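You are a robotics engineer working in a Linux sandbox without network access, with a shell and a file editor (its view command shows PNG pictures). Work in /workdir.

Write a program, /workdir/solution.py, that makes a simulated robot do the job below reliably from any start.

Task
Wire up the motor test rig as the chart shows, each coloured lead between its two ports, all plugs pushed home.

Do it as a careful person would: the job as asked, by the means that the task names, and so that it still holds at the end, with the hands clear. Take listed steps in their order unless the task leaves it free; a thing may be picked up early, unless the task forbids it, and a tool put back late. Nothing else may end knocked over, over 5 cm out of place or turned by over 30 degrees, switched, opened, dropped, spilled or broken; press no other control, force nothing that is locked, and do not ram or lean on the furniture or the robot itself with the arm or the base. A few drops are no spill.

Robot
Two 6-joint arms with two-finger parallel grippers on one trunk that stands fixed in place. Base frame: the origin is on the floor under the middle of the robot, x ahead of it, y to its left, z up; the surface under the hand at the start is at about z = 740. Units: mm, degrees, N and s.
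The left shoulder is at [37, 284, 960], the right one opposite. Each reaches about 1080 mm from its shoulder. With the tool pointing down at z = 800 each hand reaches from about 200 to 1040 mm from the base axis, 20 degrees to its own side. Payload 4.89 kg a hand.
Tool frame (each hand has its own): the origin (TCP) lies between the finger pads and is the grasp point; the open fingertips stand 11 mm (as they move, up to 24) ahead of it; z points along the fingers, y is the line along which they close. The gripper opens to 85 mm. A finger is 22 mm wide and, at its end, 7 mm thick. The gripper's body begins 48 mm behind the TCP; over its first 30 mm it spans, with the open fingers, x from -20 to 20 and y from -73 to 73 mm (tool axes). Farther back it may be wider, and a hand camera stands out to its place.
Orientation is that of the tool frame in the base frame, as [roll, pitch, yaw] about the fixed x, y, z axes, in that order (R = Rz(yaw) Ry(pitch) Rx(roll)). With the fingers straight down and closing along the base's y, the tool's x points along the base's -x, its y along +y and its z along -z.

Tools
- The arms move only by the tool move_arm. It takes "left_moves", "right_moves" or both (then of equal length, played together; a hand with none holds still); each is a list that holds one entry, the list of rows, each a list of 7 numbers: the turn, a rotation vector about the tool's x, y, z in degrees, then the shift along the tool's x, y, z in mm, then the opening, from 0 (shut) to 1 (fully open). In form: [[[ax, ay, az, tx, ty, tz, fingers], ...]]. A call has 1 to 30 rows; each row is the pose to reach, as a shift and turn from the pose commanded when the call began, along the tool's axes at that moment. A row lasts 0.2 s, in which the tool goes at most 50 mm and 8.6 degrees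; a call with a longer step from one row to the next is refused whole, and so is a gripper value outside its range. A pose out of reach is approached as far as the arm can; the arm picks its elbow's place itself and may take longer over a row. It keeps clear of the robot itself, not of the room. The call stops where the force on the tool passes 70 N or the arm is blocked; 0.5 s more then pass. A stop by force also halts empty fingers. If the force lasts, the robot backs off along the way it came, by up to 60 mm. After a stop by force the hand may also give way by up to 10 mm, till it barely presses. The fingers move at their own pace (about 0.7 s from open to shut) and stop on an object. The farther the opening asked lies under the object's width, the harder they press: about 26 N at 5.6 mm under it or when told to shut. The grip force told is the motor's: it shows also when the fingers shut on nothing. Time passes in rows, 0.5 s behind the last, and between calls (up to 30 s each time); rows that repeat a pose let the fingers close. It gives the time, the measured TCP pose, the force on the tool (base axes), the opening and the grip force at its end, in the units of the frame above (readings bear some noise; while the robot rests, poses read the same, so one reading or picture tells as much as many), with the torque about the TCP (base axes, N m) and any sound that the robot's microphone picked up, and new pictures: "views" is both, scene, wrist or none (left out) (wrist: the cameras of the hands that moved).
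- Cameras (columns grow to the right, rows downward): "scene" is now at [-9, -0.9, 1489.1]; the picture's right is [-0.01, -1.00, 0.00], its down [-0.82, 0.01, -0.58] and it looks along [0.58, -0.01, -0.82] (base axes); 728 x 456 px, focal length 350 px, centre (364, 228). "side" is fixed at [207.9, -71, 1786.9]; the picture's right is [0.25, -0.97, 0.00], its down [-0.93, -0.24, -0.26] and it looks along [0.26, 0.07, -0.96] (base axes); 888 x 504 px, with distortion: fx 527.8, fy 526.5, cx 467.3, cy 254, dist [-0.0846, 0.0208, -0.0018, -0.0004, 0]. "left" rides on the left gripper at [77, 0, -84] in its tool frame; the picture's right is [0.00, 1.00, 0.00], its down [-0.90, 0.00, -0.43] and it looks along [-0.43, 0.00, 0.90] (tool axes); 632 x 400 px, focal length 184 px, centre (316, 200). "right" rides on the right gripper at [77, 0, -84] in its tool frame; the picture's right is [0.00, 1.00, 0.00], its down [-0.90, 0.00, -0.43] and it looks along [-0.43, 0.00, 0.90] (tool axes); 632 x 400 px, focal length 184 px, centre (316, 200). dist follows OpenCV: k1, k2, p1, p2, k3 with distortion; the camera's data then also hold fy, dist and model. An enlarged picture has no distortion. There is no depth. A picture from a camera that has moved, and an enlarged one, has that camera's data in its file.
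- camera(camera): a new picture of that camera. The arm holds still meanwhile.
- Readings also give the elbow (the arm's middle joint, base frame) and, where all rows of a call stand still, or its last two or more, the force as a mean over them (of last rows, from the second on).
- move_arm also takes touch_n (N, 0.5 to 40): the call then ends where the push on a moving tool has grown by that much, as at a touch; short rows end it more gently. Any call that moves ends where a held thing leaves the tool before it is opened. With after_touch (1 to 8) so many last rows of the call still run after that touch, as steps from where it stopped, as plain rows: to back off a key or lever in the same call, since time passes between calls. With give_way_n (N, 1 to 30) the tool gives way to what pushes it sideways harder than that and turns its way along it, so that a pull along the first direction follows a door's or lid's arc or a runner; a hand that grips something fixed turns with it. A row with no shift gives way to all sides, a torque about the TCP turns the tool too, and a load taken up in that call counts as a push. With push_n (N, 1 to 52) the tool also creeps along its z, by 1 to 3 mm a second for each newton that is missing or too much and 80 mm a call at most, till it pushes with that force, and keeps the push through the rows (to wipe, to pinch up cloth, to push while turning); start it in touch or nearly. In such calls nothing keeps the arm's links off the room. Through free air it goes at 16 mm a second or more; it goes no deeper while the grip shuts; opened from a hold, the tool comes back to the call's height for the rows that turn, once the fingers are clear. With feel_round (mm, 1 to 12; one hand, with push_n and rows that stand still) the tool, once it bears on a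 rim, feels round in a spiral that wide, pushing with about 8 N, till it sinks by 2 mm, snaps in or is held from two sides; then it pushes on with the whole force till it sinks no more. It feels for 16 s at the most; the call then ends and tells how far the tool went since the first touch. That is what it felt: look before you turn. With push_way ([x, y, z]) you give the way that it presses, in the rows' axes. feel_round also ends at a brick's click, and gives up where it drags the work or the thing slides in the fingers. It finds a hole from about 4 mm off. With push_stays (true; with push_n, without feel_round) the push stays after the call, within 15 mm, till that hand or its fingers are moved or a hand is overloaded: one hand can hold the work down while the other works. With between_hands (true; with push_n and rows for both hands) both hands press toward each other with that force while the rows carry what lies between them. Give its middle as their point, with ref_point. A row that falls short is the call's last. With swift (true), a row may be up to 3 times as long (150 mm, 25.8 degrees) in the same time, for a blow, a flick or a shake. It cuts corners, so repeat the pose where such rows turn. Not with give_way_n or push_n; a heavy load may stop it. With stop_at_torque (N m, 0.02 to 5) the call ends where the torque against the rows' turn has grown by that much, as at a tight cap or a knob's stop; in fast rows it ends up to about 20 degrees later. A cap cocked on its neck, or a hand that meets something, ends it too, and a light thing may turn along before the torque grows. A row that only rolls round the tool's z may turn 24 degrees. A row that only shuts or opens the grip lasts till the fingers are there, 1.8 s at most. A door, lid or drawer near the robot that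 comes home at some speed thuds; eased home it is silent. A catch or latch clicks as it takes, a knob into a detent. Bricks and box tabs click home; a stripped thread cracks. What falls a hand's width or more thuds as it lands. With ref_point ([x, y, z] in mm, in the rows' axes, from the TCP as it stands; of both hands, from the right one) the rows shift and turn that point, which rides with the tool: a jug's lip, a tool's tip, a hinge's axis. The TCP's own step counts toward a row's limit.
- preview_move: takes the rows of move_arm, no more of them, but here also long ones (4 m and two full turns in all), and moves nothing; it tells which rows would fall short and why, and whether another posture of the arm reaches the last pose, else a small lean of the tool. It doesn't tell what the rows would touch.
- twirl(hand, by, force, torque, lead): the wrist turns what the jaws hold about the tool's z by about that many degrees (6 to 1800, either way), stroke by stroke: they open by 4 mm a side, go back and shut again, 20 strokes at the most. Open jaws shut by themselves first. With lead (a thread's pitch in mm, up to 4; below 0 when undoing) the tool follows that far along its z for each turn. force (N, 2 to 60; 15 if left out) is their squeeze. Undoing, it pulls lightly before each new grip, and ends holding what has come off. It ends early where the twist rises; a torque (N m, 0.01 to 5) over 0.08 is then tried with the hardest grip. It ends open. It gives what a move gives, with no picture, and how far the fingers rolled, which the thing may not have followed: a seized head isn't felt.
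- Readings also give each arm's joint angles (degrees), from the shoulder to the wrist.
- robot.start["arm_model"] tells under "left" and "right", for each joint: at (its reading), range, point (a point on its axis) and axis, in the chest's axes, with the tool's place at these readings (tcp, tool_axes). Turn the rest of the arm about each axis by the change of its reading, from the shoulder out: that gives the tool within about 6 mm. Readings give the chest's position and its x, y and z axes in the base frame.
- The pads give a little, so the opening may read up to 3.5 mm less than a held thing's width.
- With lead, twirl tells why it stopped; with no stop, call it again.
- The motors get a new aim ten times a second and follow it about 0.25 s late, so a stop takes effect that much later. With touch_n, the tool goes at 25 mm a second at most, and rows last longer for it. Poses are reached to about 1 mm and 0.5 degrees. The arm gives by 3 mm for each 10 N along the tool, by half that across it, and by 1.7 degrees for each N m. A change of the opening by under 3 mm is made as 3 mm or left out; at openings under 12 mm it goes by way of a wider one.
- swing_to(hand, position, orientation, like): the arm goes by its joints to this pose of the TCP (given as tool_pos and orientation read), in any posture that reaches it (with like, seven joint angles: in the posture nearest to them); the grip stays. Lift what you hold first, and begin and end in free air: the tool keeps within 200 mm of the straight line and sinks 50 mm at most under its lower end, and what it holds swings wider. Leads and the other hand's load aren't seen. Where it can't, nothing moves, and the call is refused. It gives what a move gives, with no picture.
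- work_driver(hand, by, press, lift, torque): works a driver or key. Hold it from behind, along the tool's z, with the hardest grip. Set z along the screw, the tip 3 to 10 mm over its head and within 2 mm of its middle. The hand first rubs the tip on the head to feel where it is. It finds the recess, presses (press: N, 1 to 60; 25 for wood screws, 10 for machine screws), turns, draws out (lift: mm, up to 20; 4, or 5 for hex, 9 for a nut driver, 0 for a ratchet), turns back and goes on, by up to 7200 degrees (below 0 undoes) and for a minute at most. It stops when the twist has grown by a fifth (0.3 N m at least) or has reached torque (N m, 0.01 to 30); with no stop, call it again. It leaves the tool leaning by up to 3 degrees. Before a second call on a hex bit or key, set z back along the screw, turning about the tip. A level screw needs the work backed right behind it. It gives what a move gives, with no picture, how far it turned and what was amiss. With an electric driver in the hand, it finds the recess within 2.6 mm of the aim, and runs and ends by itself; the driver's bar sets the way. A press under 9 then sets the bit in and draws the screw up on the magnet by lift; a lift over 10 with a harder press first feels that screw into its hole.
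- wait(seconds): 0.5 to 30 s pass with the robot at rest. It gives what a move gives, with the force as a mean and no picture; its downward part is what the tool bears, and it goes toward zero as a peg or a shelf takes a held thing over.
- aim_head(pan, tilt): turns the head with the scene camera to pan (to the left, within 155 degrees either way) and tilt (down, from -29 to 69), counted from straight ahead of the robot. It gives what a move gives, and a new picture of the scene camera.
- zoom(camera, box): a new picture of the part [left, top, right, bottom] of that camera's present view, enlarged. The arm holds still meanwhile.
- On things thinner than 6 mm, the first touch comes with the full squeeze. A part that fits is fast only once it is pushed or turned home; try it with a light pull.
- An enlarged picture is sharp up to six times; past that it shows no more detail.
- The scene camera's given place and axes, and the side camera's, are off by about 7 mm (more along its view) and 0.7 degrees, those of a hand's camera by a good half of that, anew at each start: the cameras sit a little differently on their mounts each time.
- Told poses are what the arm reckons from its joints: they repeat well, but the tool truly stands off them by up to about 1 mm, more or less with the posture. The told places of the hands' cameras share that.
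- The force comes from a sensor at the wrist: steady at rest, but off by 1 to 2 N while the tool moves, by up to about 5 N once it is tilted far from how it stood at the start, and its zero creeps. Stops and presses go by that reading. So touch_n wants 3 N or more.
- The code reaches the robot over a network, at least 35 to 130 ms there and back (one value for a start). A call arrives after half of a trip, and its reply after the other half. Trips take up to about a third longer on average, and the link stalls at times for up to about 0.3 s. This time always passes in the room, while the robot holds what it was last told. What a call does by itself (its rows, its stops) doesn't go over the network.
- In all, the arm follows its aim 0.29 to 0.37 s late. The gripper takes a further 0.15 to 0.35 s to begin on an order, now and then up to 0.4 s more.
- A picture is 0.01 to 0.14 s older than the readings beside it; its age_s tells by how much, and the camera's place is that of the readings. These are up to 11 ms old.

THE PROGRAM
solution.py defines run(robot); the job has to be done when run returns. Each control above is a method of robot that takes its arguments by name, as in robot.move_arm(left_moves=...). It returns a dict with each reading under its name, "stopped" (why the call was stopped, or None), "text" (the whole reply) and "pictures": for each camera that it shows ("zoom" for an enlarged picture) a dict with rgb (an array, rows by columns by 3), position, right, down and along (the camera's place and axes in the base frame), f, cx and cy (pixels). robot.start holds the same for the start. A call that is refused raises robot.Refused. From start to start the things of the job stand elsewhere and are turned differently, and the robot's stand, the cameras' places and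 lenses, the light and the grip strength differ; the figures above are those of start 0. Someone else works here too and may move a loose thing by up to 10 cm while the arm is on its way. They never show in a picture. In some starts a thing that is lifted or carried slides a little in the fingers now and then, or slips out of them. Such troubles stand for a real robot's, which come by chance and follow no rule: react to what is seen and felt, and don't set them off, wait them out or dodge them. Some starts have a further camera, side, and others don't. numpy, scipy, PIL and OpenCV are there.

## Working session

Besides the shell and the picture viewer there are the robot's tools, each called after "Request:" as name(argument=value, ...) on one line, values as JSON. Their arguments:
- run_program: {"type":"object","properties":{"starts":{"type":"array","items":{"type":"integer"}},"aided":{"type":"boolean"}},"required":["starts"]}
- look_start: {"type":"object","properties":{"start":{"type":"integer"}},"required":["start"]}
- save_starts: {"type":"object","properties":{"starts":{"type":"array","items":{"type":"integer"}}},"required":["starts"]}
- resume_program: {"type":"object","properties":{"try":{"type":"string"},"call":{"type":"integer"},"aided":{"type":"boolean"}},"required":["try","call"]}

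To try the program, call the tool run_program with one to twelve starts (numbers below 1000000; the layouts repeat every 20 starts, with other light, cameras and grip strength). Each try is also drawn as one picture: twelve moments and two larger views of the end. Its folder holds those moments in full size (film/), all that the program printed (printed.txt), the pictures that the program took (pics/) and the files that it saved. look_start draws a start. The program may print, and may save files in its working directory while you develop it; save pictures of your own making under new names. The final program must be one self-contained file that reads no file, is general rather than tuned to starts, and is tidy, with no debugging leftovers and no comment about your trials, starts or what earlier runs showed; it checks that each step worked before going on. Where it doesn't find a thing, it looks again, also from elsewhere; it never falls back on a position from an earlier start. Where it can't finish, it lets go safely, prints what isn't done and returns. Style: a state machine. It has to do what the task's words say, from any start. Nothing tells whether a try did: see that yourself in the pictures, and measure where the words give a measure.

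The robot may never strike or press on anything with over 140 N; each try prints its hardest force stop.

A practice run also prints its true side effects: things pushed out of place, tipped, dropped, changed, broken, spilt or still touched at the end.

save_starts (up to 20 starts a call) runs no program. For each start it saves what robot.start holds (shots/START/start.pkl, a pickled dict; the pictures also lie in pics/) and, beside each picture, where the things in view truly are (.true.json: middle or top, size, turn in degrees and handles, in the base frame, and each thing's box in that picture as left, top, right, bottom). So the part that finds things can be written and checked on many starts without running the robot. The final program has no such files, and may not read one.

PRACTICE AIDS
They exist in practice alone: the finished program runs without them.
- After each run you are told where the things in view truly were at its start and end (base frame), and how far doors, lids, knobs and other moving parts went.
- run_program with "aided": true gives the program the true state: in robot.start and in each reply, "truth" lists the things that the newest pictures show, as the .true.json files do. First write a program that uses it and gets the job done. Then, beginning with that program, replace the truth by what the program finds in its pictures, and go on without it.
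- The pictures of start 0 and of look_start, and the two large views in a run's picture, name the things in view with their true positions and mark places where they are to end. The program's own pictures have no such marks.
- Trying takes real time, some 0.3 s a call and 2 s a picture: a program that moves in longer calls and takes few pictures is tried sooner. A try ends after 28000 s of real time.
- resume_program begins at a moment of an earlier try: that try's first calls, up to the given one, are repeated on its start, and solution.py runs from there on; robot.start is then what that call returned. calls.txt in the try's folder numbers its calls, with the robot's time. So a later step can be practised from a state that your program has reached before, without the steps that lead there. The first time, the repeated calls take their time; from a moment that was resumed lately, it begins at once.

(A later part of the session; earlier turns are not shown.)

```bash
cd /workdir && cat dev/build.sh && wc -l dev/p*.py && cat dev/p1_geom.py
```

```text
#!/bin/sh
cd /workdir; cat dev/p1_geom.py dev/p2_see.py dev/p3_arm.py dev/p4_run.py > dev/clean.py
if [ "$1" = clean ]; then cp dev/clean.py solution.py; else cat dev/clean.py dev/tail.py $1 > solution.py; fi
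python -m py_compile solution.py && wc -l dev/clean.py
  253 dev/p1_geom.py
  265 dev/p2_see.py
  179 dev/p3_arm.py
  454 dev/p4_run.py
 1151 total
"""Wires the motor test rig as its chart shows.

The head camera finds the rig, reads the chart and maps the leads.  The leads
are wired from the rig's right end to its left, one plug at a time, each drawn
in from the left so that its second plug trails on open table.  The hand
cameras guide every grasp and every plug to its port.  Units: mm, degrees, N.
"""
import itertools
from collections import Counter
from dataclasses import dataclass
from enum import Enum, auto
from functools import cached_property

import cv2
import numpy as np
from scipy.optimize import least_squares
from scipy.spatial.transform import Rotation

UP = np.array([0.0, 0.0, 1.0])
TABLE_Z = 740.0
COLOURS = ("red", "green", "blue", "yellow", "white")

# The chart's inks against its paper: the logarithms of red and of blue over green.
INKS = {"red": (1.22, -0.06), "green": (-1.0, -0.62), "blue": (-0.65, 0.69), "yellow": (0.18, -1.68)}

# The rig.  Its own axes: s along the panel to the left, d out of the panel.
RIG_HALF, RIG_DEPTH, RIG_TOP, RIG_PEAK = 230.0, 110.0, TABLE_Z + 105, TABLE_Z + 180
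PORT_S = np.array([200.0, 160, 110, 70, 20, -20, -70, -110, -160, -200])
PORT_Z, PORT_RADIUS = TABLE_Z + 42, 8.0

# A plug, measured along its axis from the middle of its barrel.
BARREL_HALF, BARREL_RADIUS, PIN_LENGTH, BOOT_END = 15.0, 6.5, 14.0, -24.3
PIN_TIP = BARREL_HALF + PIN_LENGTH
LYING_Z = TABLE_Z + BARREL_RADIUS

# The hands.
FULL_OPENING, FINGER_TIP, FINGER_HALF, FINGER_THICK = 85.0, 24.0, 11.0, 7.0
HAND_CAMERA = np.array([77.0, 0.0, -84.0])
FINGERS_DOWN = np.diag([-1.0, 1.0, -1.0])
LEAN, MAX_HEADING, ROW_TIME = 15.0, 120.0, 0.2
GRIP_BACK, NECK_BACK, TIP_CLEARANCE, HOVER = 2.5, 29.0, 1.0, 60.0
SAFE_Z, FLYING_Z = RIG_PEAK + 50, LYING_Z + 370

HOME_GAP, MAX_COST = 2.5, 3.0
HEAD_ANGLES = ((0, 50), (0, 44), (15, 48), (-15, 48))
MAX_SURVEYS, MAX_JOBS_A_LEAD, MAX_PRESSES, MAX_SETBACKS = 6, 16, 4, 40


# ---------------------------------------------------------------- geometry

def unit(v):
    return v / np.linalg.norm(v, axis=-1, keepdims=True)


def direction(heading, rise=0.0):
    """Unit vectors of the given headings and elevations."""
    h, r = np.broadcast_arrays(np.radians(heading), np.radians(rise))
    return np.stack([np.cos(h) * np.cos(r), np.sin(h) * np.cos(r), np.sin(r)], -1)


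def wrap(angle):
    return (angle + 180.0) % 360.0 - 180.0


def ramp(x, low, high):
    return np.clip((x - low) / (high - low), 0.0, 1.0)


def span(half, step):
    """Evenly spaced values from -half to half."""
    return np.linspace(-half, half, 2 * int(round(half / step)) + 1)


def combinations(*values):
    """Every combination of the values, one to a row."""
    return np.stack([m.ravel() for m in np.meshgrid(*values, indexing="ij")], -1)


def pose_at(position, heading, lean=LEAN):
    """A pose of a hand: x, y, z, heading, lean toward that heading, and roll."""
    return np.array([*position, heading, lean, 0.0])


def moved(pose, shift):
    return pose + np.pad(shift, (0, 3))


def tool_axes(pose):
    """The tool's axes: fingers down, the camera behind them."""
    turn = Rotation.from_euler("xyz", [pose[5], -pose[4], pose[3]], degrees=True)
    return turn.as_matrix() @ FINGERS_DOWN


@dataclass
class Rig:
    """The middle of the panel's foot, and the heading that leads into the ports."""
    x: float
    y: float
    heading: float

    @property
    def inward(self):
        return direction(self.heading)

    @property
    def left(self):
        return direction(self.heading + 90)

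    def point(self, s, d, z):
        s, d, z = (np.asarray(v, float)[..., None] for v in (s, d, z))
        return np.array([self.x, self.y, 0.0]) + s * self.left - d * self.inward + z * UP

    def local(self, point):
        off = point - np.array([self.x, self.y, 0.0])
        return off @ self.left, -(off @ self.inward), off[..., 2]

    def port(self, index):
        return self.point(PORT_S[index], 0, PORT_Z)

    def shifted(self, s, d, turn=0.0):
        x, y, _ = self.point(s, d, 0)
        return Rig(x, y, self.heading + turn)

    def box(self, s, d, z):
        """The corners of a box given by its bounds in the rig's axes."""
        return self.point(*combinations(s, d, z).T)


@dataclass
class Plug:
    colour: str
    centre: np.ndarray
    heading: float
    score: float = 1.0

    @property
    def axis(self):
        return direction(self.heading)


@dataclass
class Grip:
    """A held plug: its middle in tool axes, and the hand's lean at which it lies level."""
    offset: np.ndarray
    lean: float

    def centre(self, pose):
        return pose[:3] + tool_axes(pose) @ self.offset

    def pose(self, centre, heading):
        pose = pose_at(centre, heading, self.lean)
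        return moved(pose, -tool_axes(pose) @ self.offset)


class View:
    """A picture, with its camera's told place put right by `lens` (shift, turn)."""

    def __init__(self, picture, lens):
        self.picture = picture
        self.rgb = picture["rgb"]
        self.focal = picture["f"]
        self.middle = np.array([picture["cx"], picture["cy"]])
        told = np.stack([picture["right"], picture["down"], picture["along"]], 1)
        self.eye = picture["position"] + told @ lens[:3]
        self.axes = told @ Rotation.from_rotvec(lens[3:], degrees=True).as_matrix()

    def pixel(self, points):
        seen = (points - self.eye) @ self.axes
        return self.middle + self.focal * seen[..., :2] / np.maximum(seen[..., 2:], 1.0)

    def sample(self, image, points):
        """The image's values where the points appear; zero outside the picture."""
        pixels = (self.pixel(points) - 0.5).astype(np.float32).reshape(-1, 2)
        padded = np.resize(pixels, (-(-len(pixels) // 512), 512, 2))
        values = cv2.remap(image, padded, None, cv2.INTER_LINEAR)
        values = values.reshape(-1, *image.shape[2:])[:len(pixels)]
        return values.reshape(points.shape[:-1] + image.shape[2:])

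    def covers(self, points):
        pixels = self.pixel(points)
        return np.all((pixels > 0) & (pixels < self.rgb.shape[1::-1]), -1)

    def frame(self, points):
        """The zoom box that holds the points."""
        size = np.array(self.rgb.shape[1::-1], float)
        pixels = self.pixel(points)
        low, high = pixels.min(0), pixels.max(0)
        extent = size * np.clip(np.max((high - low) / size), 1 / 6, 0.98)
        corner = np.clip((low + high - extent) / 2, 0, size - extent)
        return [int(v) for v in (*corner, *(corner + extent))]

    def shadow(self, points):
        """The mask of the points' convex hull."""
        mask = np.zeros(self.rgb.shape[:2], np.uint8)
        pixels = np.clip(self.pixel(points), -2e4, 2e4).astype(np.int32)
        return cv2.fillConvexPoly(mask, cv2.convexHull(pixels), 1)

    @cached_property
    def light(self):
        """Logarithm of red, green and blue."""
        return np.log(cv2.GaussianBlur(self.rgb.astype(np.float32), (0, 0), 0.8) + 4)

    @cached_property
    def grey(self):
        return self.rgb.astype(np.float32).mean(2)

    @cached_property
    def tint(self):
        """Red and blue against green, counted from the wooden table's."""
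        tint = self.light[..., ::2] - self.light[..., 1:2]
        wood = np.array([0.19, -0.16], np.float32)
        for reach in (0.18, 0.1):
            near = np.linalg.norm(tint[::3, ::3] - wood, axis=2) < reach
            if near.mean() > 0.02:
                wood = np.median(tint[::3, ::3][near], 0)
        return tint - wood

    @cached_property
    def shine(self):
        """How much brighter in blue each pixel is than the table round it."""
        blue = self.light[..., 2]
        wood = (np.linalg.norm(self.tint, axis=2) < 0.09) & (self.grey > 20)
        small = lambda image: cv2.resize(image.astype(np.float32), None, fx=0.125, fy=0.125,
                                         interpolation=cv2.INTER_AREA)
        blur = lambda image: (cv2.GaussianBlur(image, (0, 0), 1.5)
                              + 0.05 * cv2.GaussianBlur(image, (0, 0), 6) + 1e-3 * image.mean())
        table = blur(small(blue * wood)) / (blur(small(wood)) + 1e-9)
        return blue - cv2.resize(table, blue.shape[::-1])

    @cached_property
    def neutral(self):
        return ramp(np.linalg.norm(self.tint - (-0.14, 0.13), axis=2), 0.3, 0.2)

    @cached_property
    def masks(self):
        """For each colour of lead, how much each pixel looks like it (0 to 1)."""
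        red, blue = self.tint[..., 0], self.tint[..., 1]
        glare = ramp(self.rgb, 200.0, 250.0)
        blown = glare[..., 1] ** 2 * ramp(blue, 0.03, -0.05) * ramp(red, -0.04, -0.1)
        masks = {
            "red": ramp(red * (1 + glare[..., 0]), 0.25, 0.55) * ramp(blue, -0.35, -0.15),
            "green": ramp(red, -0.25, -0.55) * ramp(blue, 0.1, -0.05),
            "blue": ramp(blue, 0.3, 0.55) * ramp(red, -0.15, -0.35),
            "yellow": np.maximum(ramp(blue, -0.4, -0.8), blown) * ramp(np.abs(red), 0.4, 0.25),
            "white": ramp(self.shine, 0.15, 0.45) * self.neutral,
        }
        return {colour: mask.astype(np.float32) for colour, mask in masks.items()}

    def off_rig(self, rig):
        """The mask of all but the rig's housing."""
        housing = rig.box((-RIG_HALF - 1, RIG_HALF + 1), (1, -RIG_DEPTH), (TABLE_Z, RIG_TOP))
        return 1 - self.shadow(housing)
```

```bash
cd /workdir && cat dev/p2_see.py
```

```text
# ---------------------------------------------------------------- seeing the rig

def disc_match(image, step, margin=3.5):
    """How well each pixel of a flat view, `step` mm a pixel, centres a dark port."""
    offsets = span(PORT_RADIUS + margin, step)
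    disc = ramp(np.hypot(*np.meshgrid(offsets, offsets)), PORT_RADIUS - 0.7, PORT_RADIUS + 0.7)
    match = cv2.matchTemplate(image, disc.astype(np.float32), cv2.TM_CCOEFF_NORMED)
    return np.pad(match, len(offsets) // 2)


def find_port_row(view, around, reach, turn):
    """The rig whose ten ports best explain the dark spots near `around`, or None."""
    step = 2.0
    s, d = span(reach[0] + RIG_HALF, step), span(reach[1], step)
    offsets = np.round(PORT_S / step).astype(int)
    best, rig = 0.5, None
    for change in span(turn, 1.0):
        trial = around.shifted(0, 0, change)
        flat = view.sample(view.grey, trial.point(s[None], d[:, None], PORT_Z))
        dark = cv2.blur(flat, (13, 13)) > 1.2 * cv2.blur(flat, (5, 5)) + 1
        match = cv2.dilate(disc_match(flat, step) * dark, np.ones((3, 5)))
        total = np.mean([np.roll(match, -offset, 1) for offset in offsets], 0)
        total[:, np.abs(s) > reach[0]] = 0
        row, column = np.unravel_index(total.argmax(), total.shape)
        if total[row, column] > best:
            best, rig = total[row, column], trial.shifted(s[column], d[row])
    return rig


def spot_ports(view, rig, ports, reach):
    """Where on the panel's plane the open ports appear: {port: point}."""
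    step = 0.25
    offsets = span(reach + PORT_RADIUS + 3.5, step)
    found = {}
    for port in ports:
        patch = rig.point(PORT_S[port] + offsets[None], 0, PORT_Z + offsets[:, None])
        if not view.covers(patch[len(offsets) // 2, len(offsets) // 2]):
            continue
        match = cv2.GaussianBlur(disc_match(view.sample(view.grey, patch), step), (0, 0), 1)
        row, column = np.unravel_index(match.argmax(), match.shape)
        disc = patch[row, column] + 11 * np.array([UP, -UP, rig.left, -rig.left])
        inside = max(abs(offsets[row]), abs(offsets[column])) < reach - 0.6
        if match[row, column] > 0.72 and inside and view.covers(disc).all():
            found[port] = patch[row, column]
    return found


def adjust(sightings, lenses, rig, spread, move_rig=True):
    """Fit the cameras' mounting errors, and the rig, to sightings of its ports.

    A sighting is (camera, picture, ports, pixels).  Gives the lenses, the rig
    and the misfit in mm."""
    cameras = sorted({sighting[0] for sighting in sightings})

    def unpack(x):
        return (dict(lenses, **dict(zip(cameras, x[3:].reshape(-1, 6)))),
                rig.shifted(*x[:3]) if move_rig else rig)

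    def misfits(x):
        fitted, placed = unpack(x)
        errors = []
        for camera, picture, ports, pixels in sightings:
            view, points = View(picture, fitted[camera]), placed.port(ports)
            scale = (points - view.eye) @ view.axes[:, 2:] / view.focal
            errors.append(((view.pixel(points) - pixels) * scale).ravel())
        return np.concatenate(errors)

    prior = np.concatenate([[300.0, 300.0, 30.0], np.tile(np.repeat(spread, 3), len(cameras))])
    fit = least_squares(lambda x: np.concatenate([misfits(x) / 0.5, x / prior]),
                        np.zeros(len(prior)), loss="soft_l1", f_scale=2.0)
    return (*unpack(fit.x), float(np.sqrt(np.mean(misfits(fit.x) ** 2))))


def lettering(view, rig, margin=(0, 0)):
    """The panel's lettered band seen from the front, at 1 mm a pixel."""
    s, z = span(RIG_HALF - 6 + margin[0], 1), span(22 + margin[1], 1)
    return view.sample(view.grey, rig.point(s[None], 0, PORT_Z + 34 + z[:, None]))


def match_lettering(view, rig, band, margin):
    """The rig shifted so that its lettering lies on `band`, and how well it then does."""
    match = cv2.matchTemplate(lettering(view, rig, margin), band, cv2.TM_CCOEFF_NORMED)
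    row, column = np.unravel_index(match.argmax(), match.shape)
    level = rig.point(0, 0, PORT_Z + 34)
    ray = level + (column - margin[0]) * rig.left + (row - margin[1]) * UP - view.eye
    x, y, _ = view.eye + ray * (level[2] - view.eye[2]) / ray[2]
    return float(match[row, column]), Rig(x, y, rig.heading)


def follow_rig(view, rig, band):
    """The rig as it stands now: the same one if it has not moved, None if it is not seen."""
    def gap(other):
        return np.linalg.norm(other.port([0, -1]) - rig.port([0, -1]), axis=1).max()

    def best(trials, margin):
        return max((match_lettering(view, trial, band, margin) for trial in trials),
                   key=lambda result: result[0])

    score, found = match_lettering(view, rig, band, (4, 4))
    if score > 0.75 and gap(found) < 1.5:
        return rig
    score, found = best((rig.shifted(0, d, turn) for d in span(120, 20) for turn in span(30, 1.5)),
                        (130, 14))
    for turns in (span(1.5, 0.5), span(0.4, 0.1)):
        score, found = best((found.shifted(0, 0, turn) for turn in turns), (5, 5))
    if score < 0.5:
        return None
    return rig if gap(found) < 2.0 else found


# ---------------------------------------------------------------- reading the chart

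def ring(image, centre, radius):
    turn = np.radians(np.arange(0, 360, 15))
    x, y = (np.round(centre[k] + radius * f(turn)).astype(int) for k, f in enumerate((np.cos, np.sin)))
    return image[np.clip(y, 0, image.shape[0] - 1), np.clip(x, 0, image.shape[1] - 1)]


def read_chart(view, rig):
    """{colour: (left port, right port)} from the chart's row of dots, or None."""
    plane = rig.point(-span(420, 1)[None], -200, TABLE_Z + 200 - span(170, 1)[:, None])
    grey, tint = view.sample(view.grey, plane), view.sample(view.tint, plane)
    tint -= np.median(tint[grey >= np.percentile(grey, 88)], 0)
    paper = np.linalg.norm(tint, axis=2) < 0.13
    dots = []
    for colour, ink in INKS.items():
        painted = np.linalg.norm(tint - ink, axis=2) < 0.55 * np.linalg.norm(ink)
        depth = cv2.distanceTransform(painted.astype(np.uint8), cv2.DIST_L2, 5)
        depth = cv2.GaussianBlur(depth, (0, 0), 2)
        rows, columns = np.nonzero((depth == cv2.dilate(depth, np.ones((21, 21)))) & (depth > 2))
        peaks = [(depth[y, x], x, y) for x, y in zip(columns, rows)
                 if ring(paper, (x, y), 16).mean() > 0.45]
        if len(peaks) < 2:
            return None
        dots += [(x, y, colour) for _, x, y in sorted(peaks)[-2:]]
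    dots.sort()
    places = np.array([dot[:2] for dot in dots], float)

    def white_dot(centre):
        inside = np.median(ring(grey, centre, 2))
        rim = np.min([ring(grey, centre, radius) for radius in range(5, 14)], 0)
        return ring(paper, centre, 2).mean() > 0.5 and np.mean(rim < 0.9 * inside) > 0.5

    readings = []
    for white in itertools.combinations(range(len(PORT_S)), 2):
        ports = [port for port in range(len(PORT_S)) if port not in white]
        curve = np.polyfit(PORT_S[ports], places, 2)
        row = np.vander(PORT_S, 3) @ curve
        misfit = np.abs(row[ports] - places).max()
        if misfit < 3.5 and all(white_dot(row[port]) for port in white):
            readings.append((misfit, white, ports))
    if not readings:
        return None
    _, white, ports = min(readings)
    chart = {colour: tuple(port for port, dot in zip(ports, dots) if dot[2] == colour)
             for colour in INKS}
    return dict(chart, white=white)


# ---------------------------------------------------------------- seeing plugs

def rim(place, radius, angles):
    """Rows of (place along the axis, radius, angle round the rim from its foremost point)."""
    return combinations(np.atleast_1d(place), [radius], angles)


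SIDES = (-90, 90)
FRONT_RIM = rim(BARREL_HALF, BARREL_RADIUS, span(75, 18.75))
REAR_OUTLINE = np.concatenate([
    rim(-BARREL_HALF, BARREL_RADIUS, (-128, -116, -104, 104, 116, 128)), rim(-21.5, 3.15, SIDES),
    rim(BOOT_END, 2.8, (-115, -90, 90, 115)), rim((-28, -31), 1.9, SIDES)])
OUTLINE = np.concatenate([FRONT_RIM, rim(span(12, 6), BARREL_RADIUS, SIDES), REAR_OUTLINE])
SHOULDERS = np.concatenate([rim(-BARREL_HALF, BARREL_RADIUS, span(54, 13.5)),
                            rim(-BARREL_HALF, 4.25, span(60, 30)), rim(BOOT_END, 2.8, span(50, 25))])


def steps_across(view, image, edge, centres, axes, gaps):
    """The image just inside a plug's edge less the image just outside: [gap, point, plug]."""
    sight = unit(centres - view.eye)
    across = unit(np.cross(axes, sight))
    slant = np.sum(axes * sight, -1, keepdims=True)
    foremost = np.cross(axes, across) * np.where(slant < 0, -1, 1)
    place, radius, angle = edge.T[:, :, None, None]
    cos, sin = np.cos(np.radians(angle)), np.sin(np.radians(angle))
    points = centres + place * axes + radius * (sin * across + cos * foremost)
    out = unit(cos * unit(axes - slant * sight) + (np.abs(slant) + 1e-3) * sin * across)
    return np.array([view.sample(image, points - gap * out) - view.sample(image, points + gap * out)
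                     for gap in gaps])


def outline_score(view, mask, centres, axes, gaps):
    return steps_across(view, mask, OUTLINE, centres, axes, gaps).mean((0, 1))


def fit_plug(view, mask, plug, reach, turn):
    """The lying plug within `reach` and `turn` of `plug` that best fits the mask."""
    stages = ((reach, 2.0, turn, 12.0, (1.8,)), (3.0, 0.75, 9.0, 3.0, (0.8, 1.6)),
              (0.75, 0.25, 2.0, 1.0, (0.4, 0.9, 1.6)))
    for half, step, half_turn, turn_step, gaps in stages:
        trials = combinations(span(half, step), span(half, step), span(half_turn, turn_step))
        centres, headings = plug.centre + trials * [1, 1, 0], plug.heading + trials[:, 2]
        best = outline_score(view, mask, centres, direction(headings), gaps).argmax()
        plug = Plug(plug.colour, centres[best], wrap(headings[best]))
    plug.score = float(outline_score(view, mask, plug.centre[None], plug.axis[None], (1.8,))[0])
    return plug


def find_plugs(view, rig, colour, near=None):
    """The plugs of a colour that lie on the table (or `near` a point), best first."""
    if near is None:
        area = rig.point(span(600, 1.5)[None], 100 + span(260, 1.5)[:, None], LYING_Z)
    else:
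        area = near * [1, 1, 0] + LYING_Z * UP + np.stack(
            [*np.meshgrid(span(75, 1.5), span(75, 1.5)), np.zeros((101, 101))], -1)
    mask = view.masks[colour] * view.off_rig(rig)
    flat = view.sample(mask, area)
    bulk = cv2.GaussianBlur(flat, (0, 0), 2.5) - cv2.blur(flat, (27, 27))
    peaks = (bulk == cv2.dilate(bulk, np.ones((7, 7)))) & (bulk > 0.33)
    spots = area[peaks][np.argsort(-bulk[peaks])[:6]]
    fits = [fit_plug(view, mask, Plug(colour, spot, 0.0), 10.0, 180.0) for spot in spots]
    plugs = []
    for plug in sorted(fits, key=lambda plug: -plug.score):
        if plug.score > 0.62 and all(np.linalg.norm(plug.centre - other.centre) > 11.5
                                     for other in plugs):
            plugs.append(plug)
    return plugs



def fit_held(view, colour, pose, grip):
    """The grip that best explains the plug seen between the fingers, and its score."""
    axes = tool_axes(pose)
    level = pose[4] - grip.lean
    best = np.zeros(3)
    for ranges, gaps in ((((9, 0.75), (2, 1.0), (24, 1.5)), (0.5, 1.0)),
                         (((1, 0.2), (1, 0.2), (2, 0.5)), (0.25, 0.5))):
        trials = best + combinations(*(span(*limits) for limits in ranges))
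        along, aside, pitch = trials.T
        raised = BARREL_HALF * np.abs(np.sin(np.radians(pitch)))
        centres = (grip.centre(pose) + np.outer(along, direction(pose[3], level))
                   + np.outer(aside, axes[:, 1]) + np.outer(raised, direction(pose[3], level + 90)))
        pins = direction(pose[3], level + pitch)
        painted = [steps_across(view, view.masks[colour], edge, centres, pins, gaps)
                   for edge in (FRONT_RIM, REAR_OUTLINE)]
        creased = [np.linalg.norm(steps_across(view, view.light, edge, centres, pins, gaps), axis=-1)
                   for edge in (SHOULDERS, REAR_OUTLINE)]
        scores = np.mean([part.mean((0, 1)) for part in painted + [np.tanh(4 * c) for c in creased]], 0)
        index = np.argmax(scores - 0.002 * np.abs(pitch))
        best = trials[index]
    return Grip(axes.T @ (centres[index] - pose[:3]), grip.lean - best[2]), float(scores[index])


def fit_seated(view, rig, port, colour):
    """How far a plug of the colour stands out from being home in the port, and the score."""
    mask = view.masks[colour]
    if colour == "white":
        panel = rig.point(PORT_S[port] + span(24, 1)[None], 0, PORT_Z - 18 + span(12, 1)[:, None])
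        blue = view.light[..., 2] - np.median(view.sample(view.light, panel)[..., 2])
        mask = (ramp(blue, 0.05, 0.25) * view.neutral).astype(np.float32)
    aside, gap = combinations(span(2.5, 0.5), 6 + span(9, 0.25)).T
    centres = rig.point(PORT_S[port] + aside, BARREL_HALF + gap, PORT_Z)
    axes = np.tile(rig.inward, (len(gap), 1))
    best = outline_score(view, mask, centres, axes, (0.5, 1.0, 1.6)).argmax()
    return float(gap[best]), float(outline_score(view, mask, centres[[best]], axes[:1], (1.6,))[0])
```

```bash
cd /workdir && cat dev/p3_arm.py
```

```text
# ---------------------------------------------------------------- the arms

class Setback(Exception):
    """A step did not work out."""


class Arm:
    """One arm, moved by poses in the base frame."""

    def __init__(self, robot, side):
        self.robot, self.side = robot, side
        self.sign = 1.0 if side == "left" else -1.0
        self.reading = robot.start
        self.pose = self.measured
        self.opening = min(self.width, FULL_OPENING)
        self.rest_pose = pose_at((380, 350 * self.sign, 1180), 0, 0)

    @property
    def measured(self):
        turn = Rotation.from_euler("xyz", self.reading[f"{self.side}_orientation"], degrees=True)
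        roll, pitch, heading = Rotation.from_matrix(turn.as_matrix() @ FINGERS_DOWN).as_euler("xyz", degrees=True)
        return np.array([*self.reading[f"{self.side}_tool_pos"], heading, -pitch, roll])

    @property
    def width(self):
        return self.reading[f"{self.side}_gripper_width"]

    @property
    def loaded(self):
        return np.linalg.norm(self.reading[f"{self.side}_contact_force"]) > 5

    @property
    def holds_something(self):
        return self.opening == 0 and self.width > 2

    @property
    def holds_barrel(self):
        return self.opening == 0 and abs(self.width - 2 * BARREL_RADIUS - 0.5) < 1.6

    @property
    def heard_snap(self):
        return any("snap" in line for line in self.reading["text"].splitlines() if "heard" in line)

    def stretch(self, point):
        """How far the point is from this arm's first joint, over the floor."""
        return np.hypot(point[0] - 60, point[1] - 420 * self.sign)

    def play(self, path, **options):
        """Run one call through the poses; True if nothing ended it early."""
        axes = tool_axes(self.pose)
        rows = [[*Rotation.from_matrix(axes.T @ tool_axes(pose)).as_rotvec(degrees=True),
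                 *axes.T @ (pose[:3] - self.pose[:3]), self.opening / FULL_OPENING] for pose in path]
        self.reading = self.robot.move_arm(**{f"{self.side}_moves": [np.array(rows).tolist()]},
                                           views="none", **options)
        arrived = not self.reading["stopped"] and np.abs(self.measured - path[-1]).max() < 15
        # Under a load the arm gives, and only then does its aim differ from its reading.
        self.pose = path[-1] if arrived and self.loaded and "push_n" not in options else self.measured
        return arrived

    def attempt(self, *poses, speed=220.0, rest=0, **options):
        """Go in straight lines through the poses; True if the hand got there."""
        path = [self.pose]
        for pose in poses:
            start, change = path[-1], pose - path[-1]
            rows = max(np.linalg.norm(change[:3]) / (speed * ROW_TIME), np.abs(change[3:]).sum() / 8)
            path += list(np.linspace(start, pose, int(rows) + 2)[1:])
        path = path[1:] + path[-1:] * rest
        return all(self.play(path[first:first + 30], **options) for first in range(0, len(path), 30))

    def move(self, *poses, **options):
        if not self.attempt(*poses, **options):
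            raise Setback(f"the {self.side} arm stopped short ({self.reading['stopped']})")

    def fingers(self, opening):
        self.opening = opening
        self.attempt(rest=4)

    def ease(self):
        """Stop pressing on whatever the hand bears on."""
        if np.abs(self.pose - self.measured).max() > 0.5:
            self.attempt(self.measured, speed=20)

    def feel(self, way, reach):
        """Press along `way` and feel round for the hole."""
        self.play([self.pose] * 3, push_n=12, feel_round=reach,
                  push_way=(tool_axes(self.pose).T @ way).tolist())

    def at_height(self, z):
        return moved(self.pose, UP * max(z - self.pose[2], 0))

    def travel(self, pose):
        """Go to the pose by way of the free air over the rig."""
        self.move(self.at_height(SAFE_Z), moved(pose, UP * max(SAFE_Z - pose[2], 0)), pose)

    def park(self):
        if np.abs(self.pose - self.rest_pose).max() > 3:
            self.travel(self.rest_pose)


# ---------------------------------------------------------------- planning

def hand_points(opening):
    """Points over the gripper and its camera, in tool axes."""
    half = opening / 2
    levels = ((0, 11, half + 7), (8, 11, half + 14), (22, 13, half + 14), (37, 14, half + 16),
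              (45, 14, half + 29), (56, 20, half + 32), (72, 20, 58), (93, 38, 66), (112, 38, 66),
              (150, 45, 45))
    body = [combinations(span(x, x), span(y, 9), [FINGER_TIP - height]) for height, x, y in levels]
    return np.concatenate(body + [HAND_CAMERA + combinations(*[(-22, 0, 22)] * 3)])


def clearance(rig, seated, pose, opening):
    """The room between the hand, coming straight down to the pose, and the rig with its plugs."""
    points = np.stack(rig.local(pose[:3] + hand_points(opening) @ tool_axes(pose).T), -1)
    boxes = np.array([(-RIG_HALF, -RIG_DEPTH, 0, RIG_HALF, 0, RIG_TOP),
                      (-RIG_HALF, -RIG_DEPTH, 0, RIG_HALF, -15, RIG_PEAK)]
                     + [(PORT_S[port] - 7, 0, 0, PORT_S[port] + 7, 40, PORT_Z + 7) for port in seated])
    outside = np.maximum(boxes[:, None, :3] - points, points - boxes[:, None, 3:])
    return np.linalg.norm(np.maximum(outside, 0), axis=2).min()


@dataclass
class Grasp:
    """A rough grasp, by the neck or from the front, only serves to lay the plug out better."""
    plug: Plug
    pose: np.ndarray
    opening: float
    rough: bool
    cost: float


def plan_grasp(view, rig, seated, plug, failed):
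    """The way to take a lying plug that keeps the fingers clearest of all else, or None."""
    frame = np.array([plug.axis, direction(plug.heading + 90), UP])
    own = (view.shadow(plug.centre + combinations((-16, 16), (-7.5, 7.5), (-5, 6)) @ frame)
           | view.shadow(plug.centre + combinations((-46, -15), (-5, 5), (-5, 4)) @ frame))
    clutter = (np.max(list(view.masks.values()), 0) * view.off_rig(rig) * (1 - own)).astype(np.float32)
    holds = ((GRIP_BACK, 0, 0.0), (NECK_BACK, 0, 1.2), (0, 180, 2.0))
    jaws = ((26, 0, 0, 0.0), (20, 0, 0, 0.08), (23, 2, 0, 0.08), (23, -2, 0, 0.08),
            (28, 0, 12, 0.15), (28, 0, -12, 0.15), (32, 0, 24, 0.3), (32, 0, -24, 0.3))
    grasps = []
    for hold, jaw, lean in itertools.product(holds, jaws, (LEAN, 27.0)):
        (back, turn, hold_cost), (opening, aside, skew, jaw_cost) = hold, jaw
        opening -= 6 * (back == NECK_BACK)
        heading = wrap(plug.heading + turn + skew)
        pinch = plug.centre + np.array([-back, aside, 0]) @ frame
        axes = tool_axes(pose_at(pinch, heading, lean))
        lowest = FINGER_TIP * axes[2, 2] - FINGER_HALF * abs(axes[2, 0])
        rise = TABLE_Z + TIP_CLEARANCE - lowest - LYING_Z
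        pose = pose_at(pinch + axes[:, 2] * rise / axes[2, 2], heading, lean)
        room = clearance(rig, seated, pose, opening)
        if room < 3 or abs(heading) > MAX_HEADING:
            continue
        swept = combinations(span(FINGER_HALF + 2, 1.5), span(opening / 2 + FINGER_THICK + 1, 1), [-3])
        swept = pinch + swept @ np.array([direction(heading), direction(heading + 90), UP])
        cost = (hold_cost + jaw_cost + 0.2 * (lean != LEAN) + 0.06 * max(8 - room, 0)
                + 8 * view.sample(clutter, swept).mean()
                + sum(0.7 for place in failed if np.linalg.norm(place - pose[:3]) < 12))
        grasps.append(Grasp(plug, pose, opening, hold_cost > 0, cost))
    return min(grasps, key=lambda grasp: grasp.cost, default=None)


def free_spot(view, rig, colour, shunned, wanted):
    """The bare patch of table nearest `wanted` (s, d) that takes a lead, off the `shunned` spans of s."""
    bare = (np.linalg.norm(view.tint, axis=2) < 0.16) & (view.grey > 0.45 * np.median(view.grey))
    bare = cv2.morphologyEx(bare.astype(np.uint8), cv2.MORPH_CLOSE, np.ones((3, 3)))
    own = cv2.dilate((view.masks[colour] > 0.3).astype(np.uint8), np.ones((7, 7)))
    taken = 1 - np.maximum(bare, own * view.off_rig(rig)).astype(np.float32)
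    patch = combinations(span(100, 2.5), 30 + span(80, 2.5))

    def cost(spot):
        points = rig.point(*(spot + patch).T, TABLE_Z)
        return (np.mean(view.sample(taken, points) + ~view.covers(points))
                + 1e-4 * np.linalg.norm((spot - wanted) * [1, 2])
                + any(low - 80 < spot[0] < high + 80 for low, high in shunned))

    return min(combinations(np.arange(-340, 461, 20.0), np.arange(80, 161, 20.0)), key=cost)
```

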